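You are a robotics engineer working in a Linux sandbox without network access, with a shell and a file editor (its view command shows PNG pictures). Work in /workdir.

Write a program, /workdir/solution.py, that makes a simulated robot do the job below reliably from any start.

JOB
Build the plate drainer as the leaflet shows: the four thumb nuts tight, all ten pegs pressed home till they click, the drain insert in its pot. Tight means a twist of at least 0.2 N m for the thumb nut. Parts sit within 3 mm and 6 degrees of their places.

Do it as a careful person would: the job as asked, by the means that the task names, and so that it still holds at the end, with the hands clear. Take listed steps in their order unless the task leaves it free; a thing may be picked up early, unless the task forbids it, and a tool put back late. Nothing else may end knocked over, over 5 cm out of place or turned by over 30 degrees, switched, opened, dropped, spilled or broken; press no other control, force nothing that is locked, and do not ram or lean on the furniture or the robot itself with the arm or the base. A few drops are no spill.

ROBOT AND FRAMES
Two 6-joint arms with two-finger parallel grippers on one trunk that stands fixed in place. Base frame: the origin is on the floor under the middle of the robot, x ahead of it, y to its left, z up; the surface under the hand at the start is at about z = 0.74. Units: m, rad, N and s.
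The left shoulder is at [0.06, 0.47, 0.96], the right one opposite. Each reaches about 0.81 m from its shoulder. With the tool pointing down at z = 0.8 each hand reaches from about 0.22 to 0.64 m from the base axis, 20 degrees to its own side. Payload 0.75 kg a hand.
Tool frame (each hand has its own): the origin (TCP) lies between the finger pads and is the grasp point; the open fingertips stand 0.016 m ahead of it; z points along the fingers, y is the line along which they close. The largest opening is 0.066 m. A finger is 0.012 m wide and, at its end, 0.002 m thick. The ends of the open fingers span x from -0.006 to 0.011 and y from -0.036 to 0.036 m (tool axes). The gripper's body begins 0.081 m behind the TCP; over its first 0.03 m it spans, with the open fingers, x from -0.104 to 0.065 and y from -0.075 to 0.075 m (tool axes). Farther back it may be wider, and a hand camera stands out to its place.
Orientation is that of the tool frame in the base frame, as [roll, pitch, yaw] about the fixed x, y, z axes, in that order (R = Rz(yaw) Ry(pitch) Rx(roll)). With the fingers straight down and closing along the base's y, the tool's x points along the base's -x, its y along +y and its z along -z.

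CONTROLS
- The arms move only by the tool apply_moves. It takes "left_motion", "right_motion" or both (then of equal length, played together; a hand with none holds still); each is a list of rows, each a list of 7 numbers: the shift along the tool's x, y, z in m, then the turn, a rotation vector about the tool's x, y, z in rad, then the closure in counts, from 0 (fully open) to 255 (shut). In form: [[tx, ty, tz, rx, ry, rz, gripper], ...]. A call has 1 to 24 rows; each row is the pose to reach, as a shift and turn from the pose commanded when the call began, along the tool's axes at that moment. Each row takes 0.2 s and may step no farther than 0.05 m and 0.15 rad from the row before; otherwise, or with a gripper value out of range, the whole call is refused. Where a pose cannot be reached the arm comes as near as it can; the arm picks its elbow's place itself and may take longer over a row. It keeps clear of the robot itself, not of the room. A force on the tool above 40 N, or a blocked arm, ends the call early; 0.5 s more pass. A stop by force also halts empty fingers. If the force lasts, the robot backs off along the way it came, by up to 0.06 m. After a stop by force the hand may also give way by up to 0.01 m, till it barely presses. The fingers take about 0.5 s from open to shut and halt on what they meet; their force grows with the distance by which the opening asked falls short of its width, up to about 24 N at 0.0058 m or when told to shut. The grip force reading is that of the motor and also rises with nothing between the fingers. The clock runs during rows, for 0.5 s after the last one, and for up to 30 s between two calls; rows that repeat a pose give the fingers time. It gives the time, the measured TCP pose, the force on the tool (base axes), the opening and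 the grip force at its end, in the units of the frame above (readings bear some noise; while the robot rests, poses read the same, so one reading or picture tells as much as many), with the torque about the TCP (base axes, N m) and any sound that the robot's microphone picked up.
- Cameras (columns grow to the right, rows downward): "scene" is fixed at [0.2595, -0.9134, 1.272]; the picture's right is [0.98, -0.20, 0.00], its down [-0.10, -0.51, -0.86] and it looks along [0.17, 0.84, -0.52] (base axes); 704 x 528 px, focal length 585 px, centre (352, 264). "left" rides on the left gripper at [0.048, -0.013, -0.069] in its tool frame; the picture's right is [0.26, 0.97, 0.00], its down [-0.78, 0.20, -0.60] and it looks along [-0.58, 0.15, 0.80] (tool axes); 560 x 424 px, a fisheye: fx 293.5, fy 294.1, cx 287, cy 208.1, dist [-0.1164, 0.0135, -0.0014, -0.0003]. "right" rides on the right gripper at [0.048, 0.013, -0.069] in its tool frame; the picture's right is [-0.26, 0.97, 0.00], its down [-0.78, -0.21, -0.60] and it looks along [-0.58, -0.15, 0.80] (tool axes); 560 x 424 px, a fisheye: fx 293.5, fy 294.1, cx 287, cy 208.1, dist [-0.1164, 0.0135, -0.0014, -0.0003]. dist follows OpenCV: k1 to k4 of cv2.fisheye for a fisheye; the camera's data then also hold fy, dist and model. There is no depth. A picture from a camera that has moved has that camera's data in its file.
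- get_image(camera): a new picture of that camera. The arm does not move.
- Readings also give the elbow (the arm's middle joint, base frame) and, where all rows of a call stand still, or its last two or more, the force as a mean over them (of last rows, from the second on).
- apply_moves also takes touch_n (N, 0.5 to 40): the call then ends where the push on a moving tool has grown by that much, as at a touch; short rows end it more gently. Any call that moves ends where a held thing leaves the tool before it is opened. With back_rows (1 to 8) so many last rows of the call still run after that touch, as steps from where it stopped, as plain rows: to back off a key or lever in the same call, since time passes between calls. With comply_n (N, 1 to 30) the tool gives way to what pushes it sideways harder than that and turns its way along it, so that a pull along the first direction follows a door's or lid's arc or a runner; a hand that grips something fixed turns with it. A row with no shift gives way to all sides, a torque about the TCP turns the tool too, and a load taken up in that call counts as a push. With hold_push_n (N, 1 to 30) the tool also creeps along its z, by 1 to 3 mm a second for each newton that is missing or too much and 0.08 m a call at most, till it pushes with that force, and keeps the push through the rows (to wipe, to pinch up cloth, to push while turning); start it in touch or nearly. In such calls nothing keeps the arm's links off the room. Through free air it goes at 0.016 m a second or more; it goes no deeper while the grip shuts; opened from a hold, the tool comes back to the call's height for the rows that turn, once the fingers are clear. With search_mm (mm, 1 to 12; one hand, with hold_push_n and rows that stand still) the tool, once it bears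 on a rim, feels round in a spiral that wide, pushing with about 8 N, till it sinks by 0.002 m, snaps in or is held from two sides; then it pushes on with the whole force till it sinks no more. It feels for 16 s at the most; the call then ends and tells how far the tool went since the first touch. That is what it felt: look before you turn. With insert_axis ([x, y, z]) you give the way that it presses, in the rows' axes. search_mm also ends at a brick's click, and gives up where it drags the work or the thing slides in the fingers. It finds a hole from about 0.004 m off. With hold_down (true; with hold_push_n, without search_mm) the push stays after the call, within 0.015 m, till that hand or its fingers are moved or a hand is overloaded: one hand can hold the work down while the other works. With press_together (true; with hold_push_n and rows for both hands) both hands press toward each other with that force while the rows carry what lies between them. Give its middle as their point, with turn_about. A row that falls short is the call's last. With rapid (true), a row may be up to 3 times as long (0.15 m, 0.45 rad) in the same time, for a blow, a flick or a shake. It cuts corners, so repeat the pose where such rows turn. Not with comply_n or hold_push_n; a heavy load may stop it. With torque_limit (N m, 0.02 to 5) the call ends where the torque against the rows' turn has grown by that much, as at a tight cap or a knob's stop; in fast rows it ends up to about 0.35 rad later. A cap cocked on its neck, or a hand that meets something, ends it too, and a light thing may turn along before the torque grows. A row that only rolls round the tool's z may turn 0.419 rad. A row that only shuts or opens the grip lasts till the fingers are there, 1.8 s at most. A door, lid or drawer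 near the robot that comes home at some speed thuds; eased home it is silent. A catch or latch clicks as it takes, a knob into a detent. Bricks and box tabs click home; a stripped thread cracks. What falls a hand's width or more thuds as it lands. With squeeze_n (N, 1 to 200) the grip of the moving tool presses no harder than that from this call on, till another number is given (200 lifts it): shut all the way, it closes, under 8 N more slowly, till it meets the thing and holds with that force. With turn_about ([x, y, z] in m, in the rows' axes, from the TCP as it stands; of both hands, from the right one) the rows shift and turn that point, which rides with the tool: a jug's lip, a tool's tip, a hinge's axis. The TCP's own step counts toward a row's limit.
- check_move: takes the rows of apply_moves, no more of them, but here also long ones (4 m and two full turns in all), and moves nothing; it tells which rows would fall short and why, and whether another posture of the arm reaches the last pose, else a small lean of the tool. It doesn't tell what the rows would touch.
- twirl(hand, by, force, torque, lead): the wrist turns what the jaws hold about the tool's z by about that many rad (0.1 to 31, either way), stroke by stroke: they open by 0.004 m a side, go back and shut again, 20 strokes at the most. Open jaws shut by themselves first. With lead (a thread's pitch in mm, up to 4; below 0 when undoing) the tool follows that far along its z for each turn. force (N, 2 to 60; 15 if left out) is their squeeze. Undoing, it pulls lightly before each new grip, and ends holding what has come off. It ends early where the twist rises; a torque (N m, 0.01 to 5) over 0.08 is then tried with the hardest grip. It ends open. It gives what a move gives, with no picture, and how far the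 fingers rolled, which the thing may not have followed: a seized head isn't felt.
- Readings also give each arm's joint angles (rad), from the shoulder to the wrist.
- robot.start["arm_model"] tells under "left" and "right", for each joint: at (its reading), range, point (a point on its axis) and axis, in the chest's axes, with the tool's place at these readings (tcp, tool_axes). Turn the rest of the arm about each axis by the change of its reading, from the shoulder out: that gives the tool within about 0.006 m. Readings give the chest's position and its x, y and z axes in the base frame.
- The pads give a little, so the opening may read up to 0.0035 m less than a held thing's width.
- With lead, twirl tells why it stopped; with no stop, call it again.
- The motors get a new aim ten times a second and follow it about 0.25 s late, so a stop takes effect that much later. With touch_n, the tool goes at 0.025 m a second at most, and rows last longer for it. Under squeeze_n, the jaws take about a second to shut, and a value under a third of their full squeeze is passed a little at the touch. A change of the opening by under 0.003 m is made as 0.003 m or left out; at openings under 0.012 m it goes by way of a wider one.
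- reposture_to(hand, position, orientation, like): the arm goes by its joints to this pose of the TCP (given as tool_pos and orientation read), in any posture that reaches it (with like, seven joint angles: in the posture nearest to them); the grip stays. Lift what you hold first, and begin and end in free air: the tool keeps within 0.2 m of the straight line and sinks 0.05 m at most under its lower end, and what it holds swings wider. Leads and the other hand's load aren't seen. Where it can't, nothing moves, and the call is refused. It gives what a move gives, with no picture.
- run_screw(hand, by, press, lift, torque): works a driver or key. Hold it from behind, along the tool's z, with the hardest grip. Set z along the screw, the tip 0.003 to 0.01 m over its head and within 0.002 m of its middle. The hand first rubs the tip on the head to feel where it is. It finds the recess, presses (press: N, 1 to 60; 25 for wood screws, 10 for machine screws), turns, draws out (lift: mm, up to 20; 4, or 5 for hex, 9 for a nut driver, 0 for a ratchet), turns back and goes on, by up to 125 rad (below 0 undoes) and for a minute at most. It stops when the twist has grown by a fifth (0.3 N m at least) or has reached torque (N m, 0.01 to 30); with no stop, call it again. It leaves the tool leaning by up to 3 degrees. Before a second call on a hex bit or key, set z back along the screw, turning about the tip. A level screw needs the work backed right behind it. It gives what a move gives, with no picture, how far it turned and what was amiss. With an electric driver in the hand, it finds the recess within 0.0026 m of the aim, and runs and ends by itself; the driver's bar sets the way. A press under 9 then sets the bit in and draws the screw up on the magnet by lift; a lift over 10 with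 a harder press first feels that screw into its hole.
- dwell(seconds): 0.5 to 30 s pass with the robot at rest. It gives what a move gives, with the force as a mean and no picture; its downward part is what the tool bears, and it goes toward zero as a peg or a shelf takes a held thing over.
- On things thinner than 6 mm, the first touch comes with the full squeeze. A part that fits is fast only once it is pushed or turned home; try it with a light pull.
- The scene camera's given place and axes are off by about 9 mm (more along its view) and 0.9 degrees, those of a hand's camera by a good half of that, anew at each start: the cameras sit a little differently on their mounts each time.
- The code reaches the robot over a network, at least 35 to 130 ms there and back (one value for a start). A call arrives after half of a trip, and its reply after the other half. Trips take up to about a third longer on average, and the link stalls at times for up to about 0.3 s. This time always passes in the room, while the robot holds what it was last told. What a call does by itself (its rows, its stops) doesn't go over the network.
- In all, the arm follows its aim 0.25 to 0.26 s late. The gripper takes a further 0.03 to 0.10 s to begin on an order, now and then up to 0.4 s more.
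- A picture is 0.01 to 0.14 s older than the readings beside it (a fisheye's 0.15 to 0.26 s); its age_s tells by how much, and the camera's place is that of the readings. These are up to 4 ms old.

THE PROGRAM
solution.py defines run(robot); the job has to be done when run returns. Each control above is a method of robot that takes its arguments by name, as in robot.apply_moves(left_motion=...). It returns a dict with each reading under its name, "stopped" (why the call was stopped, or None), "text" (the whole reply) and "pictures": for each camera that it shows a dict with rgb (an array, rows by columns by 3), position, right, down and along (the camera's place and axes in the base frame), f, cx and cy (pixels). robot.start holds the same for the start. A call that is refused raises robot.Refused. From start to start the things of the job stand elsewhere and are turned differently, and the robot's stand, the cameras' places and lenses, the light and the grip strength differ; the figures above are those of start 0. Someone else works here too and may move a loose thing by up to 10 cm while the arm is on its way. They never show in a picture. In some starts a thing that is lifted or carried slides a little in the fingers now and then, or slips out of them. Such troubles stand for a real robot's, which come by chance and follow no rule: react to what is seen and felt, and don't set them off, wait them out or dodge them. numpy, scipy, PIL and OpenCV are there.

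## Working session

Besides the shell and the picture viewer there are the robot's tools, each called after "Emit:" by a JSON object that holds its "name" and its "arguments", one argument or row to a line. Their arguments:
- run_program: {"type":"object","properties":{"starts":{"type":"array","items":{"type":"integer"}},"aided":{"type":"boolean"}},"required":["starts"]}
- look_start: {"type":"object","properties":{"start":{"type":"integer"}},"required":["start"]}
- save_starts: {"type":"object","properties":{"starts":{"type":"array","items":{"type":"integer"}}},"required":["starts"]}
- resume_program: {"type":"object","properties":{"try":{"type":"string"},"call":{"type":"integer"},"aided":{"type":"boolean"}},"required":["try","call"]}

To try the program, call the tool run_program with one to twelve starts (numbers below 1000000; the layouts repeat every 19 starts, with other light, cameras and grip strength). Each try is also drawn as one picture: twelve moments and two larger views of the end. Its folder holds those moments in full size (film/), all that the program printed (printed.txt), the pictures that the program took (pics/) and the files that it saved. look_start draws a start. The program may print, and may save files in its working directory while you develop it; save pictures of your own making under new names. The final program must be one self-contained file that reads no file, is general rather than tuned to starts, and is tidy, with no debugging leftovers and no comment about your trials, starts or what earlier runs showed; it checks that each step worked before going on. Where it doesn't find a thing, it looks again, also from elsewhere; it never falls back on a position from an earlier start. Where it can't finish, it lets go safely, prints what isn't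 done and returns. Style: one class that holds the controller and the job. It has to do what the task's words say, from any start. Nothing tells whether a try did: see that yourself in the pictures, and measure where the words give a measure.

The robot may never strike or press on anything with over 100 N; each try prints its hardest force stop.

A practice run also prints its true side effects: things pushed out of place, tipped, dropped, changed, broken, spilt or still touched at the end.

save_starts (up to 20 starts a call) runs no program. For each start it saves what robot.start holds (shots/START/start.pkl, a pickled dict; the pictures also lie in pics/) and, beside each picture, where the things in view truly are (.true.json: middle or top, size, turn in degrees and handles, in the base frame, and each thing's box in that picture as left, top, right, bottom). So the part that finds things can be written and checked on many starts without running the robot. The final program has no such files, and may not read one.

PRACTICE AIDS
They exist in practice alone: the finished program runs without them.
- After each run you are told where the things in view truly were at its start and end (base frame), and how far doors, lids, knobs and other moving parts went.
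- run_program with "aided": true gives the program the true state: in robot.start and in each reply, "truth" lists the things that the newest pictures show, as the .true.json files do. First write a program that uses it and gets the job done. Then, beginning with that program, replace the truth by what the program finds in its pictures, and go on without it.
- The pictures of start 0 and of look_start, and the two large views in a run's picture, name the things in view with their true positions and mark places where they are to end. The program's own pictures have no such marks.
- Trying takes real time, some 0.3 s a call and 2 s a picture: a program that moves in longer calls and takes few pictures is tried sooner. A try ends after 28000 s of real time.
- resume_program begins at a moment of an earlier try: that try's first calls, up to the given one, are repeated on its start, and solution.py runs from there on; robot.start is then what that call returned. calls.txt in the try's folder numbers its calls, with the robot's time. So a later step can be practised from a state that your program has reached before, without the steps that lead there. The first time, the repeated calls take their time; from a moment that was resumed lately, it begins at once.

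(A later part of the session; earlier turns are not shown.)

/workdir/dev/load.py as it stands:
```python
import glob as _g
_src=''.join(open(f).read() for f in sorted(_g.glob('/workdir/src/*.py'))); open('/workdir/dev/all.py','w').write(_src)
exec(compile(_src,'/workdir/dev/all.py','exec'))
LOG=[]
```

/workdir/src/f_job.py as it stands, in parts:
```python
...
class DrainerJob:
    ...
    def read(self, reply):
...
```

```bash
cd /workdir && python3 - <<'E'
import re,glob
for d in sorted(glob.glob('runs/046*')+glob.glob('runs/044_start4[69]')):
    L=open(d+'/log.txt').read().split('\n')
    print('==',d)
    inp=False
    for l in L:
        s=l.strip()
        if s.startswith('> press'):
            inp=True; o='P:'
        if inp:
            if s.startswith('- standing'): o+=' [st %s]'%s.split('=')[1].split()[0]
            m=re.match(r'#(\d+) [\d.]+ app (\w)(\d+) \(([^)]*)\).*F\[([^\]]*)\].*w([\d.]+)(.*)',s)
            if m and float(m[6])<3:
                o+=' %s/%s%s'%(m[4].split(',')[2],m[5].split(',')[2].strip(),'*' if 'HEARD' in m[7] else '')
            if s.startswith('< press'):
                print(o[:330],s[2:]); inp=False
E
```

```text
== runs/044_start46
P: [st 0.01145] 889.8/-1 882.2/-1 871.6/15 867.3/12* 887.2/-5 [st 0.006969] press True
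P: [st 0.008466] 888.4/-1 881.8/-1 872.0/11 871.4/14 867.4/15* 886.0/-5 [st 0.006821] press True
P: [st 0.008266] 897.6/-2 882.2/0 871.5/12 870.7/9 866.7/15* 887.7/-5 [st 0.003503] press True
P: [st 0.01111] 897.8/-3 886.4/0 872.0/9 870.5/12 866.3/16* 887.4/-6 [st 0.00401] press True
P: [st 0.01107] 895.4/1 885.5/0 872.6/9 870.5/13 866.5/17* 887.7/-4 [st 0.00698] press True
P: [st 0.008668] 890.9/0 874.4/1 876.1/-5 878.8/-3 871.8/14 866.8/19* 887.1/-4 [st 0.004041] press True
P: [st 0.007994] 896.8/0 879.2/4 878.4/-3 879.8/-2 872.7/10 867.7/10* 889.1/-4 [st 0.003946] press True
P: [st 0.01159] 893.5/1 886.1/0 872.9/7 871.6/11 867.0/16* 888.1/-5 [st 0.003716] press True
P: [st 0.003971] 896.3/-1 877.7/2 877.7/-2 873.5/3 873.3/9 871.6/16 868.8/22 866.6/31* 887.0/-6 [st 0.004015] press True
P: [st 0.01127] 894.2/0 886.0/-2 871.6/10 871.6/11 867.0/18* 887.2/-6 [st 0.007414] 889.8/0 882.4/-1 867.6/8 888.9/-4 [st 0.003856] press True
== runs/044_start49
P: [st 0.00782] 897.4/0 879.5/4 873.5/8 871.6/11 867.6/20* 887.4/-6 [st 0.003357] press True
P: [st 0.00775] 895.2/-1 879.9/2 873.3/9 872.2/11 867.5/15* 886.9/-5 [st 0.003364] press True
P: [st 0.008377] 897.7/1 876.3/0 881.6/-3 883.4/2 871.4/7 870.8/10 866.2/15* 887.8/-6 [st 0.00396] press True
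P: [st 0.008422] 897.7/0 881.8/4 872.5/8 870.9/12 866.6/15* 888.3/-5 [st 0.004049] press True
P: [st 0.007803] 897.5/1 881.3/4 872.0/10 870.3/9 867.2/15* 889.4/-5 [st 0.006836] press True
P: [st 0.007877] 896.1/1 880.6/3 872.2/12 871.6/14 867.5/17* 887.4/-6 [st 0.003701] press True
P: [st 0.008215] 895.4/-2 880.9/2 872.8/11 871.8/14 867.5/17* 887.4/-5 [st 0.003918] press True
P: [st 0.01063] 899.4/-2 885.9/1 885.3/-2 869.3/4 851.7/3 873.0/-5 [st 0.008431] 889.2/-2 881.9/3 871.1/6 870.6/13 870.2/20 869.6/24 865.4/30* 888.4/-5 [st 0.003913] press True
P: [st 0.01113] 898.3/0 888.6/0 883.9/1 871.7/10 870.9/11 866.5/18* 887.9/-5 [st 0.006957] press True
P: [st 0.01156] 900.5/0 885.2/3 872.0/8 871.2/11 866.8/17* 888.5/-5 [st 0.007396] 889.5/1 882.8/0 867.3/6 887.8/-5 [st 0.004079] press True
== runs/046_start52
P: [st 0.01168] 895.5/-1 885.5/0 871.4/13 867.4/16* 886.6/-5 [st 0.007335] 889.9/1 880.0/0 867.3/12 887.6/-4 [st 0.00734] 889.0/0 881.5/1 867.6/7 887.6/-5 press False
P: [st 0.003888] press True
P: [st 0.008221] 895.8/1 880.5/3 880.5/0 872.3/9 871.8/11 867.2/16* 887.1/-5 [st 0.0035] press True
P: [st 0.007641] 895.7/-1 880.8/4 872.8/11 871.8/14 867.3/16* 888.1/-5 [st 0.00302] press True
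P: [st 0.004471] 895.6/0 877.0/4 872.8/9 871.2/10 867.8/16* 888.6/-5 [st 0.003221] press True
P: [st 0.007722] 895.6/-1 884.9/-1 871.8/6 870.0/13 865.6/14* 886.2/-4 [st 0.003153] press True
P: [st 0.01159] 894.8/-2 884.4/3 872.8/8 871.6/14 867.4/17* 887.5/-4 [st 0.007458] 888.8/-2 880.6/0 867.7/4 887.2/-5 [st 0.007323] 888.7/-2 879.2/-1 879.6/-4 867.6/6 887.4/-4 press False
P: [st 0.003813] press True
P: [st 0.01192] 895.7/-2 883.8/2 872.7/10 871.3/13 867.3/16* 888.1/-5 [st 0.007354] 889.1/-1 880.2/3 867.3/6 886.9/-5 [st 0.003776] press True
P: [st 0.01199] 894.4/0 884.2/3 872.7/9 872.5/13 871.8/20 871.1/23 866.5/29* 887.6/-4 [st 0.00753] 888.3/-1 878.8/4 867.3/8 887.7/-4 [st 0.007569] 888.4/-1 880.1/3 867.2/8 887.3/-5 press False
P: [st 0.007456] 888.9/1 879.8/3 867.3/8 888.6/-4 [st 0.007425] 889.4/0 879.3/3 867.5/5 887.2/-5 [st 0.007376] 889.0/-1 879.4/2 867.6/7 888.2/-5 press False
P: [st 0.00808] 891.4/-2 880.0/3 869.4/8 889.3/-4 [st 0.00764] 887.8/-2 881.7/2 869.5/6 889.9/-5 [st 0.00759] 888.8/-1 881.6/3 869.3/7 889.1/-5 press False
P: [st 0.007933] 887.9/-2 879.4/2 869.0/8 889.0/-5 [st 0.007559] 888.9/-2 882.6/1 868.8/8 889.9/-5 [st 0.007438] 888.5/0 880.4/3 868.8/7 889.1/-6 press False
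P: [st 0.01127] 892.2/-2 884.4/1 869.5/10 889.6/-4 [st 0.008243] 888.4/-2 879.9/2 869.2/8 889.1/-5 [st 0.007686] 888.0/0 880.5/2 880.4/-2 869.3/6 889.7/-4 press False
P: [st 0.008079] 887.7/0 880.0/4 868.9/8 889.6/-5 [st 0.007637] 888.6/0 882.8/1 869.0/6 889.1/-5 [st 0.007546] 887.9/-1 880.3/4 868.8/7 888.7/-4 press False
P: [st 0.01228] 891.1/-1 882.8/1 870.5/12 890.9/-3 [st 0.01205] 887.7/0 882.0/0 881.6/0 882.7/-2 870.6/11 892.1/-5 [st 0.0121] 884.6/-1 882.5/1 882.8/0 870.9/12 891.6/-4 press False
P: [st 0.01214] 887.7/-2 882.5/2 870.8/10 892.1/-5 [st 0.01218] 884.6/-2 882.7/1 870.8/10 892.3/-5 [st 0.01206] 884.6/-2 883.7/1 870.7/11 891.7/-4 press False
== runs/046_start54
== runs/046_start55
P: [st 0.008254] 897.4/1 880.2/4 871.8/8 871.4/14 870.8/19 866.1/22* 886.0/-5 [st 0.007157] 889.4/0 878.6/0 866.8/7 886.7/-4 [st 0.003978] press True
P: [st 0.008236] 896.2/-1 879.4/3 871.2/11 870.5/13 866.3/18* 886.3/-4 [st 0.00383] press True
P: [st 0.007869] 897.3/-2 880.5/4 871.7/11 870.7/13 866.2/19* 887.1/-5 [st 0.003695] press True
P: [st 0.01154] 898.5/1 886.9/1 870.9/10 869.7/16 865.6/22* 885.8/-5 [st 0.003765] press True
P: [st 0.007792] 897.0/0 880.6/0 872.3/9 870.9/10 866.6/16* 888.3/-5 [st 0.003484] press True
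P: [st 0.01152] 898.2/-2 883.7/3 871.5/12 866.7/12* 886.2/-5 [st 0.003855] press True
P: [st 0.0115] 899.0/-2 885.4/2 871.7/11 866.3/10* 886.3/-4 [st 0.003899] press True
P: [st 0.01156] 897.2/0 883.8/3 871.0/8 870.2/13 866.2/15* 886.4/-4 [st 0.00759] 890.6/1 878.6/3 866.5/8 887.4/-4 [st 0.007502] 890.3/0 879.0/4 866.3/9 885.8/-4 press False
P: [st 0.007469] 889.3/0 878.4/1 866.3/7 885.9/-5 [st 0.007253] 889.3/0 880.2/-2 866.3/2 886.6/-6 [st 0.007459] 889.8/0 877.9/3 866.6/4 886.8/-5 press False
P: [st 0.008207] 891.8/-2 880.4/4 868.7/8 889.3/-5 [st 0.008047] 890.9/-3 880.8/3 868.5/7 889.4/-4 [st 0.01151] 889.9/-1 883.3/4 868.4/7 889.3/-4 press False
P: [st 0.008246] 889.6/-2 879.2/2 867.6/9 887.5/-5 [st 0.007917] 889.5/-3 878.9/3 867.2/9 888.1/-5 [st 0.00795] 890.6/-1 879.3/3 867.4/7 887.6/-4 press False
P: [st 0.008546] 891.7/-2 879.3/2 869.2/10 889.7/-5 [st 0.01163] 889.5/-2 883.0/3 868.5/9 888.9/-5 [st 0.008285] 891.2/0 879.1/3 868.6/8 888.5/-5 press False
P: [st 0.008425] 888.5/-2 879.8/4 868.5/8 889.3/-5 [st 0.008075] 889.3/-2 879.8/3 868.1/8 888.4/-5 [st 0.007832] 889.7/-4 880.0/4 868.4/7 888.9/-4 press False
P: [st 0.007594] 890.5/-1 880.0/3 867.5/6 887.6/-4 [st 0.007824] 889.3/-2 878.6/1 867.5/9 887.5/-5 [st 0.004033] press True
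P: [st 0.01146] 898.3/1 885.8/0 871.4/8 870.2/15 865.5/14* 884.7/-5 [st 0.003971] press True
P: [st 0.007907] 896.1/-1 884.4/0 872.7/9 867.0/12* 886.3/-5 [st 0.003724] press True
== runs/046_start59
P: [st 0.008425] 894.0/-2 883.1/-1 883.1/2 883.0/0 872.6/12 872.5/15 867.9/18* 889.4/-5 [st 0.004037] press True
P: [st 0.01128] 892.2/2 885.3/0 878.9/-1 873.2/7 867.8/15* 889.3/-6 [st 0.003907] press True
P: [st 0.01092] 895.6/-4 887.5/-1 882.3/4 870.0/11 865.8/11* 889.4/-4 [st 0.003354] press True
P: [st 0.01138] 897.1/0 886.4/0 882.7/1 870.8/11 870.0/11 866.0/16* 888.0/-5 [st 0.003565] press True
P: [st 0.01119] 895.2/1 886.9/0 870.7/8 870.3/13 866.0/15* 888.1/-5 [st 0.003815] press True
P: [st 0.00851] 893.3/-2 882.5/4 880.8/2 872.6/11 872.1/14 867.5/21* 889.0/-5 [st 0.003602] press True
P: [st 0.01158] 899.9/-1 883.6/3 871.9/9 870.5/13 865.8/22* 888.2/-5 [st 0.00368] press True
P: [st 0.007614] 894.4/1 884.3/-1 871.0/7 870.9/12 866.3/14* 890.2/-6 [st 0.003964] press True
P: [st 0.01127] 898.1/0 886.8/3 871.9/10 871.0/12 866.5/20* 888.7/-5 [st 0.007369] 891.0/-2 881.4/0 866.9/10 888.0/-5 [st 0.007446] 890.0/-2 882.3/0 867.1/7 888.6/-5 press False
P: [st 0.0074] 889.8/1 883.3/0 882.2/-1 867.3/2 889.4/-4 [st 0.003777] press True
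P: [st 0.01174] 897.8/0 886.4/0 871.6/12 871.5/11 866.9/12* 888.5/-4 [st 0.00372] press True
```

```bash
cd /workdir && dev/lg 046_start54 'install near left nut' 110 190
```

```text
> install near left nut
> restage nut@(596.5,-244.2,754.2) l87
> pick nut@(596.5,-244.2,754.2) l87 right a-1.60 r0.0 o44 c1.7
#456 765.4 L16 (290.0,419.6,1019.3) s0.347 q-0.21 F[7,-2,2] Tz-0.04 w39.9 e(0.0,-0.4,-0.7) 202222
#457 766.3 rep R0 (285.1,-421.9,1022.5) s0.349 q0.14 F[0,1,-2] Tz-0.03 w41.7
#458 770.4 R17 (596.2,-251.0,808.0) s0.535 q1.46 F[3,2,3] Tz-0.01 w65.7 e(-0.7,-0.2,1.8) 222202
- sight_loose nut@(596.5,-244.2,754.2) l87 = None [1 fits s0.60 n63 d(0.4,0.4,0.1) r(7.7,-3.1,16.5)]
#460 771.8 R3 (596.2,-250.7,794.3) s0.533 q1.42 F[2,2,3] Tz-0.04 w43.8 e(-1.2,-0.2,-0.0) 022200
#461 773.3 R4 (597.1,-250.5,764.3) s0.533 q1.42 F[-7,-2,4] Tz-0.03 w43.8 e(-0.3,-0.0,-0.0) 121200
#462 774.7 R1 (597.0,-250.2,764.1) s0.533 q1.42 F[-6,-2,-2] Tz0.04 w25.5
#463 776.3 R5 (598.6,-250.0,793.5) s0.534 q1.43 F[2,0,-5] Tz-0.02 w25.5 e(1.6,0.2,4.4) 100122
> put_down right (328.0,12.0,792.0)l51 (328.0,12.0,787.0)l0
#464 781.0 R20 (416.3,-46.4,834.5) s0.532 q-0.76 F[3,3,2] Tz0.00 w25.5
#465 783.9 R11 (330.3,9.8,824.9) s0.527 q-1.67 F[-2,-2,1] Tz0.01 w25.5 e(-0.8,-1.1,-3.4) 222220
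- sight_held right = True [9 fits s0.59 n70 d(0.1,0.3,1.3) r(-0.8,-21.1,-1.9)]
#467 785.6 R4 (330.2,8.8,803.0) s0.527 q-1.71 F[-3,-4,3] Tz0.01 w25.5 e(-1.7,-1.7,-1.1) 022200
#468 787.0 R1 (330.8,9.4,803.2) s0.527 q-1.71 F[3,3,-2] Tz0.01 w41.4
#469 788.6 R5 (338.4,4.2,847.2) s0.530 q-1.66 F[-2,1,-4] Tz0.03 w41.4 e(0.6,2.0,2.8) 000022
- sight_loose nut@(326.2,10.1,787.0) l0 = ASTRAY [1 fits s0.10 n85 d(-0.6,-1.2,-0.2) r(0.1,0.0,-0.7)]
> find_base 
#471 793.6 R20 (364.8,-5.1,891.6) s0.537 q0.98 F[0,0,-4] Tz-0.00 w66.0
#472 795.7 R7 (371.9,-3.4,904.4) s0.538 q1.44 F[6,9,-1] Tz-0.00 w66.0 e(1.0,1.4,4.4) 202002
#474 800.2 R18 (372.5,-4.7,903.0) s0.537 q-0.07 F[4,7,2] Tz0.05 w66.0 e(1.5,0.2,3.0) 012200
#476 804.6 R18 (369.4,-5.1,897.0) s0.535 q-1.57 F[-4,-8,0] Tz0.07 w66.0 e(-1.6,-0.3,-3.0) 222100
> search nut [0.3262 0.0101 0.787 ]
#478 815.0 R20 (320.3,-391.5,1025.4) s0.376 q-0.03 F[6,2,1] Tz-0.04 w66.0
#479 816.9 R6 (290.3,-419.8,1022.7) s0.353 q0.14 F[5,2,2] Tz0.03 w66.0 e(0.3,0.2,2.7) 002102
#480 821.6 L20 (348.8,56.5,929.9) s0.495 q1.33 F[-7,7,-1] Tz-0.04 w66.0
#481 823.5 L6 (325.4,11.4,898.9) s0.506 q1.50 F[1,-1,3] Tz-0.01 w66.0 e(-0.8,1.2,-1.1) 022102
#483 828.0 L18 (326.3,10.8,899.8) s0.507 q0.00 F[-4,6,1] Tz0.02 w66.0 e(0.1,0.7,-0.2) 120120
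#485 832.4 L18 (326.1,10.4,899.5) s0.507 q-1.50 F[-7,10,-1] Tz0.00 w66.0 e(-0.1,0.2,-0.5) 120110
#487 838.5 L20 (376.1,123.2,902.8) s0.448 q0.95 F[8,-9,0] Tz0.04 w66.0
#488 840.7 L8 (382.2,151.1,900.8) s0.432 q1.50 F[8,-8,0] Tz0.02 w66.0 e(0.2,1.1,0.8) 202102
#490 845.3 L18 (381.5,149.5,899.2) s0.433 q0.01 F[-4,5,0] Tz-0.01 w66.0 e(-0.5,-0.5,-0.8) 020110
#492 849.8 L18 (381.7,150.0,899.3) s0.433 q-1.50 F[1,-2,-1] Tz-0.00 w66.0 e(-0.3,0.0,-0.7) 111210
> restage nut@(329.2,5.2,787.1) l2
> make_room nut@(329.2,5.2,787.1) l2
> find_base 
#494 855.8 L15 (286.1,422.0,1021.2) s0.345 q-0.21 F[7,-2,2] Tz-0.04 w66.0 e(-3.9,2.0,1.2) 202122
#495 860.5 R20 (371.5,-4.6,900.8) s0.536 q1.43 F[1,2,3] Tz-0.00 w66.0 e(-0.2,0.2,0.8) 222202
#497 865.0 R18 (372.2,-3.5,899.7) s0.537 q-0.07 F[2,3,2] Tz0.05 w66.0 e(0.5,1.3,-0.3) 120120
#499 869.5 R18 (371.9,-4.4,903.7) s0.537 q-1.57 F[5,7,-1] Tz0.07 w66.0 e(0.2,0.4,3.7) 102110
> search nut [0.3292 0.0052 0.7871]
#501 880.1 R20 (318.5,-392.8,1027.2) s0.376 q-0.03 F[7,2,2] Tz-0.02 w66.0
#502 882.0 R6 (290.3,-420.6,1023.8) s0.353 q0.14 F[5,2,2] Tz-0.00 w66.0 e(0.3,-0.6,3.8) 002102
#503 886.7 L20 (352.8,51.0,932.4) s0.503 q1.33 F[-7,9,-1] Tz-0.02 w66.0
#504 888.5 L6 (328.8,4.2,901.6) s0.513 q1.50 F[2,-1,3] Tz0.03 w66.0 e(-0.5,-1.0,1.6) 022102
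#506 893.0 L18 (329.8,3.8,899.7) s0.514 q-0.00 F[1,-3,3] Tz0.05 w66.0 e(0.6,-1.4,-0.3) 221110
#508 897.5 L18 (328.4,6.0,902.0) s0.512 q-1.50 F[7,-11,-1] Tz0.03 w66.0 e(-0.8,0.8,2.0) 102110
#510 903.6 L20 (377.3,122.9,902.9) s0.448 q0.95 F[8,-9,-1] Tz-0.03 w66.0
#511 905.9 L8 (383.5,150.7,902.5) s0.434 q1.50 F[8,-7,0] Tz0.02 w66.0 e(1.5,0.7,2.5) 202102
#513 910.4 L18 (380.5,149.2,898.3) s0.432 q0.00 F[-1,0,1] Tz0.08 w66.0 e(-1.5,-0.8,-1.7) 022100
#515 914.9 L18 (383.1,151.3,902.6) s0.433 q-1.50 F[-1,0,-5] Tz-0.02 w66.0 e(1.1,1.3,2.6) 200120
#517 920.5 L15 (290.4,418.1,1021.9) s0.350 q-0.22 F[8,-2,2] Tz-0.02 w66.0 e(0.4,-1.9,1.9) 202122
#518 924.2 R15 (383.4,-149.9,901.2) s0.435 q1.43 F[2,1,3] Tz-0.06 w66.0 e(1.4,0.1,1.2) 222102
#520 928.7 R18 (383.3,-150.1,901.6) s0.436 q-0.07 F[3,3,1] Tz0.07 w66.0 e(1.3,-0.1,1.6) 212110
#522 933.2 R18 (383.0,-149.7,901.1) s0.435 q-1.57 F[0,1,0] Tz0.08 w66.0 e(1.0,0.3,1.1) 112200
#524 941.5 R20 (289.7,-419.5,1023.2) s0.353 q0.14 F[5,3,2] Tz0.01 w66.0
#525 943.0 R4 (289.2,-420.2,1023.1) s0.353 q0.14 F[5,2,1] Tz0.01 w66.0 e(-0.8,-0.2,3.1) 002122
#526 947.7 L20 (533.1,160.8,902.5) s0.544 q1.50 F[-6,4,0] Tz-0.06 w66.0
#527 948.9 L3 (534.8,159.5,898.1) s0.544 q1.50 F[-3,2,2] Tz-0.01 w66.0 e(-3.1,0.3,-1.9) 022102
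#529 953.4 L18 (538.0,159.9,899.3) s0.546 q-0.01 F[-7,4,0] Tz0.02 w66.0 e(0.2,0.8,-0.7) 220120
#531 957.9 L18 (538.5,159.3,903.7) s0.545 q-1.50 F[11,-6,0] Tz0.06 w66.0 e(0.6,0.1,3.7) 102100
> restage nut@(329.2,4.9,786.7) l1
> make_room nut@(329.2,4.9,786.7) l1
> find_base 
#533 964.7 L16 (290.4,419.0,1020.4) s0.348 q-0.21 F[6,-2,2] Tz-0.03 w66.0 e(0.4,-1.0,0.4) 202102
#534 969.3 R19 (372.3,-4.0,901.4) s0.538 q1.43 F[2,2,4] Tz-0.02 w66.0 e(0.6,0.6,1.4) 222102
#536 973.8 R18 (372.2,-3.5,905.7) s0.537 q-0.07 F[1,1,-2] Tz0.07 w66.0 e(0.5,1.1,5.7) 102100
#538 978.2 R18 (371.7,-4.5,898.2) s0.537 q-1.57 F[2,3,3] Tz0.02 w66.0 e(-0.0,0.1,-1.8) 122100
> search nut [0.3292 0.0049 0.7867]
#540 986.7 R20 (320.3,-393.9,1023.9) s0.375 q-0.04 F[6,2,1] Tz-0.01 w66.0
#541 988.6 R6 (289.9,-420.7,1022.6) s0.352 q0.14 F[5,2,3] Tz-0.03 w66.0 e(-0.1,-0.7,2.6) 002102
#542 993.3 L20 (350.7,51.0,928.0) s0.500 q1.32 F[-7,9,-1] Tz0.05 w66.0
#543 995.1 L6 (328.4,5.2,898.3) s0.512 q1.50 F[-2,4,1] Tz-0.02 w66.0 e(-0.8,0.3,-1.7) 022102
#545 999.6 L18 (328.8,5.5,901.1) s0.514 q-0.00 F[1,0,0] Tz0.01 w66.0 e(-0.4,0.5,1.1) 110120
#547 1004.1 L18 (329.1,5.3,900.0) s0.512 q-1.50 F[3,-4,-1] Tz0.05 w66.0 e(-0.1,0.3,0.0) 112100
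#549 1010.5 L20 (377.5,122.2,903.1) s0.449 q0.94 F[7,-8,0] Tz-0.06 w66.0
#550 1012.8 L8 (382.2,149.9,901.3) s0.434 q1.50 F[7,-7,-1] Tz-0.04 w66.0 e(0.2,-0.1,1.3) 202102
#552 1017.2 L18 (382.0,150.0,899.0) s0.433 q0.00 F[-1,0,1] Tz0.02 w66.0 e(0.0,0.0,-1.0) 121110
#554 1021.7 L18 (382.1,149.3,902.9) s0.433 q-1.50 F[5,-5,-3] Tz0.01 w66.0 e(0.1,-0.7,2.9) 101110
#556 1027.3 L15 (291.1,418.3,1023.5) s0.351 q-0.22 F[7,-1,2] Tz-0.06 w66.0 e(1.1,-1.7,3.5) 202222
#557 1031.0 R15 (383.1,-150.1,900.9) s0.435 q1.43 F[1,1,3] Tz-0.04 w66.0 e(1.1,-0.1,0.9) 222202
#559 1035.5 R18 (382.2,-149.8,900.3) s0.435 q-0.07 F[4,5,1] Tz0.01 w66.0 e(0.2,0.2,0.3) 212100
#561 1040.0 R18 (381.1,-150.2,899.9) s0.435 q-1.57 F[0,0,-1] Tz0.07 w66.0 e(-0.9,-0.2,-0.1) 212010
#563 1048.4 R20 (290.6,-418.4,1022.9) s0.353 q0.15 F[6,1,2] Tz-0.01 w66.0
#564 1049.8 R4 (289.5,-420.2,1022.9) s0.353 q0.15 F[4,2,0] Tz0.01 w66.0 e(-0.5,-0.2,2.9) 002122
#565 1054.6 L20 (535.8,158.6,901.9) s0.547 q1.50 F[-4,4,2] Tz-0.06 w66.0
#566 1055.9 L3 (537.3,157.4,899.7) s0.546 q1.50 F[0,1,3] Tz-0.02 w66.0 e(-0.6,-1.7,-0.3) 022102
#568 1060.3 L18 (537.2,159.6,901.7) s0.545 q-0.00 F[4,-4,-3] Tz0.03 w66.0 e(-0.6,0.5,1.7) 202110
#570 1064.8 L18 (538.5,158.9,899.8) s0.546 q-1.50 F[-12,6,-2] Tz0.02 w66.0 e(0.6,-0.3,-0.2) 120110
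> restage nut@(329.4,5.0,786.9) l1
> make_room nut@(329.4,5.0,786.9) l1
> find_base 
#572 1072.1 L17 (291.1,420.0,1020.6) s0.348 q-0.21 F[6,-2,1] Tz-0.02 w66.0 e(1.1,-0.0,0.6) 202102
#573 1076.6 R19 (372.1,-3.6,900.2) s0.539 q1.43 F[3,2,4] Tz-0.01 w66.0 e(0.4,1.1,0.2) 222202
#575 1081.1 R18 (371.8,-4.4,904.1) s0.536 q-0.07 F[4,8,-2] Tz0.05 w66.0 e(0.1,0.3,4.1) 102100
#577 1085.5 R18 (372.4,-4.7,899.5) s0.537 q-1.57 F[-6,-9,-1] Tz0.00 w66.0 e(0.7,-0.0,-0.5) 120120
> search nut [0.3294 0.005  0.7869]
#579 1096.6 R20 (319.8,-390.5,1024.7) s0.376 q-0.03 F[7,2,2] Tz0.01 w66.0
#580 1098.5 R6 (289.7,-420.7,1022.4) s0.352 q0.14 F[4,2,0] Tz-0.05 w66.0 e(-0.3,-0.7,2.4) 002102
#581 1103.2 L20 (352.0,51.3,931.2) s0.501 q1.32 F[-7,8,-1] Tz0.01 w66.0
#582 1105.0 L6 (329.2,6.5,900.8) s0.512 q1.50 F[1,-2,4] Tz0.02 w66.0 e(-0.1,1.5,0.8) 022102
#584 1109.5 L18 (328.5,5.0,900.0) s0.514 q-0.00 F[-5,7,-1] Tz0.05 w66.0 e(-0.9,0.0,-0.0) 020120
#586 1114.0 L18 (329.9,4.8,900.2) s0.514 q-1.50 F[-2,2,-4] Tz-0.02 w66.0 e(0.5,-0.2,0.2) 211100
#588 1120.4 L20 (378.1,123.0,902.4) s0.449 q0.95 F[7,-9,-1] Tz-0.01 w66.0
#589 1122.7 L8 (383.1,151.0,901.0) s0.433 q1.50 F[8,-6,-1] Tz0.01 w66.0 e(1.1,1.0,1.0) 202102
#591 1127.2 L18 (381.2,150.1,898.6) s0.433 q0.01 F[-4,2,1] Tz0.04 w66.0 e(-0.8,0.1,-1.4) 021110
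#593 1131.7 L18 (382.6,149.7,901.7) s0.433 q-1.50 F[4,-4,-4] Tz0.05 w66.0 e(0.6,-0.3,1.7) 101110
> restage nut@(329.3,5.2,787.0) l3
```

```bash
cd /workdir && cat src/e_plan.py
```

```text
# ---------------------------------------------------------------- planning

GRID = 0.002
GRID_X, GRID_Y = np.meshgrid(np.arange(0, 1, GRID), np.arange(-0.8, 0.8, GRID), indexing="ij")
FINGERS = np.vstack([skin([part], 0.003 if part.look else 0.009) for part in finger_shape(1e-6)])
BODY = skin([piece(block(0.066, 0.15, 0.026, (-0.007, 0, -0.09))),
             piece(block(0.071, 0.05, 0.041, (-0.0755, 0, -0.1145))),
             piece(block(0.039, 0.05, 0.021, (0.0455, 0, -0.0815))),
             piece(block(0.078, 0.07, 0.127, (-0.003, 0, -0.1665)))], 0.015)

# Where each kind may be held: width between the pads, roll and height of the grip on the part,
# how far out on the fingers it may lie, tilts of the hand (below zero the camera is low),
# shifts along a bar, and whether the part can be seated from there.
TILTS = (0, 0.26, -0.26, 0.52, -0.52, -0.75)
STEEP = tuple(side * tilt for tilt in (0.66, 0.85, 1.1, 1.35, 1.6, 1.9, 2.2) for side in (1, -1))
BAR_HOLDS = [(0.017, roll, 0.006, (0.010, 0.013), TILTS, (0, 0.02, -0.02), False) for roll in (np.pi / 2, -np.pi / 2)]
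HOLDS = {
    "bearer": [(0.026, 0, 0.002, (0.010, 0.013), TILTS, (0, 0.02, -0.02), True)] + BAR_HOLDS,
    "rail": [(0.028, 0, 0.002, (0.009, 0.013), TILTS, (0, 0.025, -0.025), True)] + BAR_HOLDS,
    "nut": [(0.0256, 0, 0.002, (0.0105, 0.013), (0,), (0,), True),
            (0.0256, 0, 0.002, (0.0105, 0.013), TILTS[1:5] + STEEP, (0,), False)],
    "peg": [(0.0116, 0, 0.031, (0.003, 0.013), TILTS[:5] + (-0.68,), (0,), True),
            (0.0116, 0, 0.031, (0.013, 0.0145), (-0.87, -0.97, -1.08), (0,), False),
            *[(0.01, 0, height, (0.0125,), (-1.3, -1.57, -1.85), (0,), False) for height in (0.01, -0.02)]],
    "pot": [(0.056, 0, 0.028, (0.0,), TILTS, (0,), True), (0.056, 0, 0.01, (0.0,), STEEP[2:], (0,), False)],
    "insert": [(0.015, 0, 0.042, (0.008, 0.013), TILTS + (-0.95,), (0,), True)]
    + [(0.007, 0, height, (0.01,), STEEP[2:], (0,), False) for height in (-0.02, 0.005)],
}

# Per kind: the lean from which it falls back upright, and the level patch that it needs.
FOOTING = {"bearer": (0.87, 0.14, 0.038), "rail": (0.87, 0.25, 0.04), "nut": (0.9, 0.022, 0.022),
           "peg": (0.0, 0.11, 0.025), "pot": (0.3, 0.07, 0.07), "insert": (0.3, 0.062, 0.062)}


def cells(points):
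    return (np.clip((points[..., 0] / GRID + 0.5).astype(int), 0, GRID_X.shape[0] - 1),
            np.clip(((points[..., 1] + 0.8) / GRID + 0.5).astype(int), 0, GRID_X.shape[1] - 1))


def disc(radius):
    return cv2.getStructuringElement(cv2.MORPH_ELLIPSE, (2 * round(radius / GRID) + 1,) * 2)


def relief(ground, things):
    """The height of everything on the table, as it is and with margins round it."""
    heights = ground.copy()
    for thing in things:
        points = carry(thing.pose, SKINS[thing.kind])
        np.maximum.at(heights, cells(points), points[:, 2])
    heights = cv2.morphologyEx(heights, cv2.MORPH_CLOSE, np.ones((3, 3)))
    return Record(heights=heights, tight=cv2.dilate(heights, disc(0.002)),
                  easy=cv2.dilate(heights, disc(0.006)), wide=cv2.dilate(heights, disc(0.016)))


def lenient(land, give):
    """A relief with next to no margins, whose low ledges count as so much lower."""
    ledges = np.where(land.heights < TABLE + 0.02, np.maximum(land.heights - give, TABLE), land.tight)
    return Record(tight=ledges, easy=land.tight, wide=land.easy - 0.005)


def clearance(heights, poses, points):
    """For each pose, how high its lowest point stays over the relief."""
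    world = points @ poses[:, :3, :3].transpose(0, 2, 1) + poses[:, None, :3, 3]
    return (world[..., 2] - heights[cells(world)]).min(1)


def fingers(opening):
    return FINGERS + np.outer(np.sign(FINGERS[:, 1]), (0, opening / 2, 0))


def wrist_strain(stretch, uprightness):
    """The cost of a long reach and of a leaning hand."""
    cost = (np.maximum(stretch - 0.53, 0) / 0.035) ** 2 + 400 * np.maximum(stretch - 0.584, 0) + 3 * (1 - uprightness)
    return np.where((stretch < 0.595) & (stretch > 0.15) & (uprightness > 0.44), cost, np.inf)


def strain(arm, poses):
    """The cost of holding each tool pose: infinite out of reach, and high where something went wrong."""
    joints, stretch = backward(inverse(arm.root) @ poses)
    _, shoulder, elbow, forearm, wrist, roll = (joints - arm.offsets).T
    cost = (wrist_strain(stretch, -poses[:, 2, 2]) + (np.maximum(0.6 - wrist, 0) / 0.25) ** 2
            + 0.5 * forearm ** 2 + 0.03 * roll ** 2)
    for setback in arm.setbacks:
        cost += 4 * (np.abs((poses - setback) * (1, 1, 1, 10)).max((1, 2)) < 0.2)
    return np.where((shoulder < 1.15) & (elbow < 2.9) & (np.abs(forearm) < 2) & (wrist > 0.25)
                    & (wrist < 2.05) & (np.abs(roll) < 2.8), cost, np.inf)


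def cheapest(arm, poses, opening, land, extra=0.0):
    """The cost and the index of the best tool pose that is in reach and touches nothing."""
    cost = strain(arm, poses) + extra
    points = fingers(opening)
    best = (np.inf, 0)
    for index in np.argsort(cost):
        if not cost[index] < best[0]:
            break
        pose = poses[index:index + 1]
        if clearance(land.wide, pose, BODY)[0] > 0.008 and clearance(land.tight, pose, points)[0] > 0:
            best = min(best, (cost[index] + 1.5 * (clearance(land.easy, pose, points)[0] < 0.001), index))
    return best


def grips(kind):
    """The tool poses, in a part's frame, in which the hand may hold it."""
    for width, roll, height, depths, tilts, shifts, seats in HOLDS[kind]:
        for tilt, depth, along, spare in product(tilts, depths, shifts, (0.018, 0.01)):
            tool = (spin(x=roll) @ shift(along, 0, height) @ spin(y=tilt) @ frame(axes=DOWN)
                    @ shift(0 if kind == "nut" and seats else -0.004, 0, -depth))
            yield Record(tool=tool, width=width, opening=min(width + spare, 0.066), seats=seats,
                         tilt=tilt, family=(roll, tilt, height),
                         cost=(depth > depths[0]) * 0.7 + (spare < 0.018) * 0.7 + abs(along) * 25 + (tilt > 0) * 0.3
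                         + (kind == "peg") * 8 * max(-tilt - 0.52, 0))


def turnings(kind):
    """The turns about a part's own axis that leave it the same."""
    return np.array([spin(z=yaw) for yaw in np.arange(0, 6.28, np.pi / 12 if kind in ROUND else np.pi)])


GRIPS = {kind: list(grips(kind)) for kind in HOLDS}
TURNINGS = {kind: turnings(kind) for kind in HOLDS}


def ways(arms, kind, pose, land, choice, cramped=False):
    """For each arm and each family of the chosen grips, the cheapest way to hold a part at a pose.

    The hand may come at a low part leaning sideways, and in a cramped place with one finger
    right at its flank: the pads turn and centre it as they shut.
    """
    slants = (0, 0.14, -0.14, 0.28, -0.28) if kind in ("bearer", "rail", "nut") else (0,)
    slacks = np.array(list(product(slants, (0, 1, -1) if cramped else (0,))))
    leans = np.array([shift(z=0.01) @ spin(x=slant) @ shift(z=-0.01) for slant, _ in slacks])
    turned, best = TURNINGS[kind], {}
    for arm in arms:
        for grip in choice(arm):
            key = (arm.name, grip.family)
            if key in best and best[key].cost <= grip.cost + best[key].strain:
                continue
            leans[:, 1, 3] = 0.01 * np.sin(slacks[:, 0]) + slacks[:, 1] * (
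                (grip.opening - grip.width) / 2 + (0.001 if kind == "peg" else -0.001))
            tools = ((turned @ grip.tool)[:, None] @ leans).reshape(-1, 4, 4)
            cost, index = cheapest(arm, pose @ tools, grip.opening, land, np.tile(np.abs(slacks) @ (8, 1), len(turned)))
            if cost + grip.cost < (best[key].cost if key in best else np.inf):
                best[key] = Record(arm=arm, grip=grip, tool=tools[index], cost=cost + grip.cost,
                                   strain=strain(arm, pose @ tools[index:index + 1])[0],
                                   held=inverse(turned[index // len(slacks)] @ grip.tool))
    return sorted(best.values(), key=lambda way: way.cost)


def endings(arms, kind, goal, land):
    """Per arm, the grips with which a part can be seated at a goal, each with the cost of that added.

    A peg may also be taken steeply by its cap, and then be swivelled into one of those grips.
    """
    found = {arm.name: [] for arm in arms}
    for arm, grip in product(arms, GRIPS[kind]):
        if grip.seats:
            cost = cheapest(arm, goal @ TURNINGS[kind] @ grip.tool, grip.width + 0.008, land)[0]
        else:
            swivels = kind == "peg" and grip.tilt > -1.2
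            cost = min((other.cost + 3 for other in found[arm.name] if swivels), default=np.inf)
        if cost < np.inf:
            found[arm.name].append(Record(**{**vars(grip), "cost": grip.cost + 1.5 * cost}))
    return {name: sorted(some, key=lambda grip: grip.cost) for name, some in found.items()}


def route(arm, goal, land, points):
    """A way to a tool pose, straight in the joints and lifted as far as the relief asks."""
    start, end = backward(inverse(arm.root) @ np.array([arm.pose, goal]))[0]
    trial = forward(np.linspace(start, end, 12))
    rows = sum(max(size(step[:3]) / 0.04, size(step[3:]) / 0.13) for step in map(gap, trial, trial[1:]))
    count = int(rows) + 1
    poses = arm.root @ forward(np.linspace(start, end, 3 * count + 1))
    need = poses[:, 2, 3] + np.maximum(0.018 - clearance(land.wide, poses, points), 0)
    need = maximum_filter1d(need, 5)
    poses[:, 2, 3] = np.minimum(np.maximum.accumulate(need), np.maximum.accumulate(need[::-1])[::-1])
    for pose in poses:
        wrist = pose[:3, 3] - HAND * pose[:3, 2] - arm.root[:3, 3]
        room = np.sqrt(max(0.597 ** 2 - wrist[2] ** 2, 0.01))
        pose[:2, 3] -= wrist[:2] * max(1 - room / size(wrist[:2]), 0)
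    return [*poses[::3], goal]


def level_spots(land, allowed, length, width, yaw):
    """Well spread places where a patch of this size lies level: x, y, height, and how cramped each is."""
    heights = np.where(allowed, land.heights, 9.0).astype(np.float32)[::2, ::2]
    span = int(np.hypot(length, width) / (4 * GRID)) + 1
    patch = disc(length / 4) if length == width else (box_kernel(length, width, yaw, 2 * GRID, span) > 0.5)
    top, bottom = (extreme(heights, patch.astype(np.uint8)) for extreme in (cv2.dilate, cv2.erode))
    level = (top - bottom < 0.0025) & (top < TABLE + 0.045)
    margin = np.minimum(cv2.distanceTransform(level.astype(np.uint8), cv2.DIST_L2, 3) * 2 * GRID, 0.05)
    blocks = margin[:245, :399].reshape(35, 7, 57, 7).transpose(0, 2, 1, 3).reshape(35, 57, 49)
    rows, columns = np.nonzero(blocks.max(-1) > 0)
    inner = blocks.argmax(-1)[rows, columns]
    i, j = 7 * rows + inner // 7, 7 * columns + inner % 7
    return np.c_[GRID_X[2 * i, 2 * j], GRID_Y[2 * i, 2 * j], top[i, j], 3 * (1 - margin[i, j] / 0.05) ** 2]


def rough_strain(arm, spots, tools):
    """For each spot and each tool pose relative to it, the part of the strain that needs no joints."""
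    wrists = tools[:, :3, 3] - HAND * tools[:, :3, 2] - arm.root[:3, 3]
    return wrist_strain(size(spots[:, None, :3] + wrists), -tools[:, 2, 2])


def attitudes(thing):
    """How a part may be put down: its axes when let go and once it has settled, and a cost."""
    axes, axis = thing.pose[:3, :3], thing.pose[:3, 2]
    tilt = np.arccos(np.clip(axis[2], -1, 1))
    righting = unit(np.cross(axis, UP))
    upright = rot(righting * tilt) @ axes
    limit = FOOTING[thing.kind][0]
    found = [(rot(righting * (tilt - left)) @ axes, upright, 5 * left)
             for left in (0, limit / 2, limit) if limit > 0 and left < tilt + 0.01]
    if thing.kind in ("peg", "pot") and tilt > 0.9:
        level = rot(righting * (tilt - np.pi / 2)) @ axes
        return found + [(level, level, 0.0), (axes, level, 1.0)]
    return found + [(axes, axes, 0.0)] * bool(tilt > limit)


def staging(arms, thing, takes, ends, land, allowed):
    """Ways to put a part down elsewhere, the most promising first.

    They are ranked by how well the grips that are to follow could then take it.
    """
    kind, plans = thing.kind, []
    for axes, settled, handicap in attitudes(thing):
        lying = lean(settled) > 0.1
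        length, width = (0.13, 0.06) if lying and kind in ("pot", "insert") else FOOTING[kind][1:]
        axis = settled[:, 2] if lying and kind in ROUND else settled[:, 0]
        follow = {arm.name: [grip for grip in ends[arm.name] if grip.opening > grip.width + 0.012 or kind == "pot"]
                  for arm in arms}
        if lying and kind != "peg":
            follow = {arm.name: [grip for grip in GRIPS[kind] if grip.cost < 0.5 and abs(grip.tilt) < 1.15]
                      for arm in arms}
            handicap += 12
        spots = None
        for yaw in np.arange(0, 6.28, np.pi / 8):
            if spots is None or length > width:
                spots = level_spots(land, allowed, length, width, heading(axis) + yaw)
            released, rested = (resting(kind, (0, 0), rot(UP * yaw) @ some, 0) for some in (axes, settled))
            put = np.array([rough_strain(take.arm, spots, (released @ inverse(take.held))[None])[:, 0] + take.cost
                            for take in takes])
            then = np.full(len(spots), 30.0)
            for arm in arms:
                families = {grip.family: grip for grip in follow[arm.name][::-1]}
                for grip in families.values():
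                    tools = rested @ TURNINGS[kind][::2 if kind in ROUND else 1] @ grip.tool
                    tools = tools[np.abs(tools[:, 2, 1]) < 0.3]
                    if len(tools):
                        then = np.minimum(then, rough_strain(arm, spots, tools).min(1) + grip.cost)
            total = put + then + handicap + spots[:, 3] + 3 * size(spots[:, :2] - thing.pose[:2, 3])
            for index in np.argsort(total, None)[:150]:
                take, spot = np.unravel_index(index, total.shape)
                if total[take, spot] < np.inf:
                    there = shift(*spots[spot, :3])
                    plans.append(Record(rank=total[take, spot], take=takes[take], released=there @ released,
                                        rested=there @ rested, direct=handicap < 12,
                                        cost=total[take, spot] - put[take, spot] - then[spot] + takes[take].cost))
    return sorted(plans, key=lambda plan: plan.rank)
```

```bash
cd /workdir && cat dev/t14.py; cat dev/ov.py | head -60; grep -h "> put_down" runs/046*/log.txt runs/044*/log.txt | sed 's/^ *//' 
```

```text
exec(open('/workdir/dev/rp.py').read())
import zlib
np.set_printoptions(precision=4,suppress=True,linewidth=200)
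def job_at(run,ck):
    j=Rep(Record(start=None)); vars(j).update(pickle.loads(zlib.decompress(open(f'/workdir/runs/{run}/ck/{ck}.pkl','rb').read()))); return j
def at_look(j,L):
    v=view_of(L); seats_={s.name:s for s in seats()}
    j.things=[Record(kind=k,pose=p,seat=seats_.get(s)) for k,p,s,h in L['things']]; j.base=j.things[0]
    arm=j.arms[L['arm']=='right']; v.arm=arm; arm.pose=L['pose']
    for a in j.arms: a.held=None
    if L['held']: arm.held=[t for t,x in zip(j.things,L['things']) if x[3]][0]; arm.in_hand=L['held'][1]
    return arm,v
if __name__=='__main__':
    D=rundata('039_start42'); j=job_at('039_start42',263)
    V=[at_look(j,D['by'][n])[1] for n in (283,285,287)]; t0=time.time()
    print('edge nut',[(t.pose[:3,3],np.degrees(lean(t.pose))) for t in discover('nut',1,V,j.things,j.ground,.56)],time.time()-t0)
    D=rundata('039_start38'); j=job_at('039_start38',848); seat=seats()[-1]
    for L in D['looks']:
        if L['n']>848 and 'things' in L:
            arm,v=at_look(j,L); ins=j.of_kind('insert')
            if arm.held and size(arm.held.pose[:2,3]-(j.base.pose@seat.pose)[:2,3])<.02:
                g=arm.in_hand; s=j.sight_held(arm,v); r=fit(SHAPES['insert'],arm.in_hand,[Record(lens=v.lens,rgb=v.rgb,cover=v.hand,camera=arm.mount)],[.001]*3+[.01]*3,(4,))
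                print(L['n'],'held',s,'%.2f'%r.score,r.scores,gap(g,arm.in_hand)*1000)
            elif ins and size(ins[0].pose[:2,3]-(j.base.pose@seat.pose)[:2,3])<.01:
                j.look=lambda a:v; j.move=lambda *a,**k:None
                try: print(L['n'],'standing',j.standing(arm,ins[0],seat))
                except InterruptedError: print(L['n'],'standing ASTRAY')
"""./py dev/ov.py RUN n n n ... : overlays of the fits made in these looks -> v/s.png"""
import sys,glob,os,pickle
sys.path.insert(0,'/workdir/dev')
exec(open('/workdir/dev/load.py').read())
from sheet import sheet
np.set_printoptions(precision=2,suppress=True,linewidth=200)
_c={}
def rundata(run):
    if run not in _c:
        run=os.path.basename(glob.glob(f'/workdir/runs/{run}*')[0]) if not os.path.isdir(f'/workdir/runs/{run}') else run
        D=pickle.load(open(f'/workdir/runs/{run}/looks.pkl','rb'))
        fs=sorted([f for f in glob.glob(f'/workdir/runs/{run}/pics/*.png') if not os.path.basename(f).startswith('000')],key=lambda f:int(os.path.basename(f).split('_')[0]))
        for L,f in zip(D['looks'][::-1],fs[::-1]): L['file']=f
        D['by']={L['n']:L for L in D['looks']}; _c[run]=D
    return _c[run]
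def view_of(L):
    rgb=cv2.GaussianBlur(cv2.imread(L['file'])[...,::-1].astype(np.float32),(0,0),.7); lens=L['lens']
    rows,columns=np.indices(rgb.shape[:2]); inside=np.hypot(columns-lens['cx'],rows-lens['cy'])<.945*lens['f']
    blank=np.where(np.pad(inside[2:-2,2:-2],2),-9,9).astype(np.float32); v=Record(lens=lens,rgb=rgb,blank=blank,width=L['width'],given=L['given'],reading=L['reading'])
    if 'camera' in L:
        v.camera=L['camera']; v.hand=blank.copy()
        for p in finger_shape(v.width): paint(v.hand,lens,inverse(L['mount']),p,9,3)
        v.cover=v.hand; v.things=[Record(kind=k,pose=p,seat=s,held=h) for k,p,s,h in L['things']]
    return v
def canvas(v,z=2,g=.7): return cv2.resize((255*(v.rgb/255)**g).astype(np.uint8),None,fx=z,fy=z,interpolation=cv2.INTER_CUBIC)
def drawfit(v,parts,pose,im,z=2):
    for s,sl,w,idx,pl in edge_profiles(v,parts,pose,4):
        o,c=best_edges(s,np.zeros(len(s)),1.5); m=c*np.exp(-.5*(o/1.2)**2)
        for u,k in zip(pl[:,4],m):
            x,y=np.round((u+.5)*z-.5).astype(int); im[max(y,0):y+2,max(x,0):x+2]=(0,255,0) if k>.5 else (255,255,0) if k>.2 else (255,0,0)
    return im
def overlay(L,z=2):
    v=view_of(L); im=canvas(v,z); best={}
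    for f in L['fits']:
        if f['kind'] and (f['kind'] not in best or f['score']>best[f['kind']]['score'] or True) :
            key=(f['kind'],f['camera'] is L.get('mount') or np.allclose(f['camera'],L.get('mount',0)))
            if key not in best or f['score']>best[key]['score']: best[key]=f
    for (kind,own),f in best.items():
        w=Record(**vars(v)); w.camera=f['camera']
        if not own: cover_up(w,[t for t in v.things if t.kind!='board' and not (t.kind==kind and size(t.pose[:3,3]-f['guess'][:3,3])<.012)])
        drawfit(w,SHAPES[kind],f['pose'],im,z)
    cv2.putText(im,'#%d '%L['n']+' '.join('%s %.2f'%(k[0],f['score']) for k,f in best.items()),(4,14*z),0,.45*z,(255,255,0),z//2+1)
    return im
if __name__=='__main__':
    import argparse; a=argparse.ArgumentParser(); a.add_argument('items',nargs='*'); a.add_argument('-c',type=int,default=2); a.add_argument('-s',type=float,default=.7); a.add_argument('-z',type=int,default=2); a.add_argument('--crop',type=lambda s:tuple(map(int,s.split(','))))
    a=a.parse_args(); ims=[]
    for it in a.items:
        if it.isdigit() and '_' not in it: 
            im=overlay(D['by'][int(it)],a.z)
            if a.crop: x0,y0,x1,y1=[c*a.z for c in a.crop]; im=im[y0:y1,x0:x1]
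            ims.append(im)
        else: D=rundata(it)
    sheet(ims,'/workdir/v/s.png',a.c,a.s)
> put_down left (460.0,568.0,748.0)l0 (460.0,568.0,748.0)l0
> put_down right (424.0,-240.0,756.8)l0 (424.0,-240.0,756.8)l0
> put_down right (392.0,12.0,753.0)l0 (392.0,12.0,753.0)l0
> put_down right (532.0,-452.0,780.0)l0 (532.0,-452.0,780.0)l0
> put_down right (448.0,68.0,787.0)l0 (448.0,68.0,787.0)l0
> put_down right (400.0,-540.0,748.0)l0 (400.0,-540.0,748.0)l0
> put_down right (372.0,-324.0,756.9)l0 (372.0,-324.0,756.9)l0
> put_down right (588.0,-400.0,790.3)l0 (588.0,-400.0,790.3)l0
> put_down right (324.0,12.0,787.0)l0 (324.0,12.0,787.0)l0
> put_down right (328.0,12.0,792.0)l51 (328.0,12.0,787.0)l0
> put_down right (544.0,-68.0,780.0)l0 (544.0,-68.0,780.0)l0
> put_down left (404.0,568.0,748.0)l0 (404.0,568.0,748.0)l0
> put_down right (552.0,-268.0,756.5)l0 (552.0,-268.0,756.5)l0
> put_down right (324.0,12.0,787.0)l0 (324.0,12.0,787.0)l0
> put_down right (476.0,-448.0,780.0)l0 (476.0,-448.0,780.0)l0
> put_down right (336.0,96.0,787.0)l0 (336.0,96.0,787.0)l0
> put_down right (556.0,-324.0,756.7)l0 (556.0,-324.0,756.7)l0
> put_down right (372.0,-544.0,748.0)l0 (372.0,-544.0,748.0)l0
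> put_down right (360.0,-16.0,753.0)l0 (360.0,-16.0,753.0)l0
> put_down right (328.0,40.0,787.0)l0 (328.0,40.0,787.0)l0
> put_down right (416.0,-492.0,780.0)l0 (416.0,-492.0,780.0)l0
> put_down right (520.0,-296.0,757.4)l0 (520.0,-296.0,757.4)l0
> put_down left (512.0,484.0,749.0)l0 (512.0,484.0,749.0)l0
> put_down left (516.0,484.0,749.0)l0 (516.0,484.0,749.0)l0
> put_down left (512.0,484.0,749.0)l0 (512.0,484.0,749.0)l0
> put_down left (512.0,484.0,749.0)l0 (512.0,484.0,749.0)l0
> put_down left (512.0,484.0,749.0)l0 (512.0,484.0,749.0)l0
> put_down left (512.0,484.0,749.0)l0 (512.0,484.0,749.0)l0
> put_down left (512.0,484.0,749.0)l0 (512.0,484.0,749.0)l0
> put_down left (516.0,484.0,749.0)l0 (516.0,484.0,749.0)l0
> put_down left (516.0,484.0,749.0)l0 (516.0,484.0,749.0)l0
> put_down left (512.0,484.0,749.0)l0 (512.0,484.0,749.0)l0
> put_down left (516.0,484.0,749.0)l0 (516.0,484.0,749.0)l0
> put_down left (512.0,484.0,749.0)l0 (512.0,484.0,749.0)l0
> put_down left (516.0,484.0,749.0)l0 (516.0,484.0,749.0)l0
> put_down left (512.0,484.0,749.0)l0 (512.0,484.0,749.0)l0
> put_down right (588.0,-356.0,757.7)l0 (588.0,-356.0,757.7)l0
> put_down left (584.0,448.0,755.2)l49 (584.0,448.0,748.0)l0
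> put_down right (524.0,-188.0,747.0)l0 (524.0,-188.0,747.0)l0
> put_down right (524.0,-188.0,747.0)l0 (524.0,-188.0,747.0)l0
> put_down right (524.0,-188.0,747.0)l0 (524.0,-188.0,747.0)l0
> put_down right (524.0,-188.0,747.0)l0 (524.0,-188.0,747.0)l0
> put_down right (524.0,-188.0,747.0)l0 (524.0,-188.0,747.0)l0
> put_down right (524.0,-188.0,747.0)l0 (524.0,-188.0,747.0)l0
> put_down right (616.0,-156.0,747.0)l0 (616.0,-156.0,747.0)l0
> put_down right (616.0,-156.0,747.0)l0 (616.0,-156.0,747.0)l0
> put_down right (616.0,-156.0,747.0)l0 (616.0,-156.0,747.0)l0
> put_down right (616.0,-156.0,747.0)l0 (616.0,-156.0,747.0)l0
> put_down right (616.0,-156.0,747.0)l0 (616.0,-156.0,747.0)l0
> put_down right (616.0,-156.0,747.0)l0 (616.0,-156.0,747.0)l0
> put_down right (576.0,-340.0,757.9)l0 (576.0,-340.0,757.9)l0
> put_down right (364.0,-324.0,757.0)l0 (364.0,-324.0,757.0)l0
> put_down right (328.0,12.0,787.0)l0 (328.0,12.0,787.0)l0
> put_down left (420.0,204.0,756.7)l0 (420.0,204.0,756.7)l0
> put_down left (420.0,204.0,756.7)l0 (420.0,204.0,756.7)l0
> put_down left (420.0,204.0,756.7)l0 (420.0,204.0,756.7)l0
> put_down left (420.0,204.0,756.7)l0 (420.0,204.0,756.7)l0
> put_down left (420.0,204.0,756.7)l0 (420.0,204.0,756.7)l0
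> put_down left (420.0,204.0,756.7)l0 (420.0,204.0,756.7)l0
> put_down right (332.0,12.0,787.0)l0 (332.0,12.0,787.0)l0
> put_down right (560.0,-360.0,766.5)l79 (560.0,-360.0,766.5)l79
> put_down right (560.0,-352.0,803.0)l8 (560.0,-352.0,799.9)l0
> put_down right (396.0,-496.0,748.0)l0 (396.0,-496.0,748.0)l0
> put_down right (520.0,-508.0,780.0)l0 (520.0,-508.0,780.0)l0
> put_down right (420.0,-268.0,756.7)l0 (420.0,-268.0,756.7)l0
> put_down right (364.0,88.0,787.0)l0 (364.0,88.0,787.0)l0
> put_down right (360.0,44.0,792.1)l51 (360.0,44.0,787.0)l0
```

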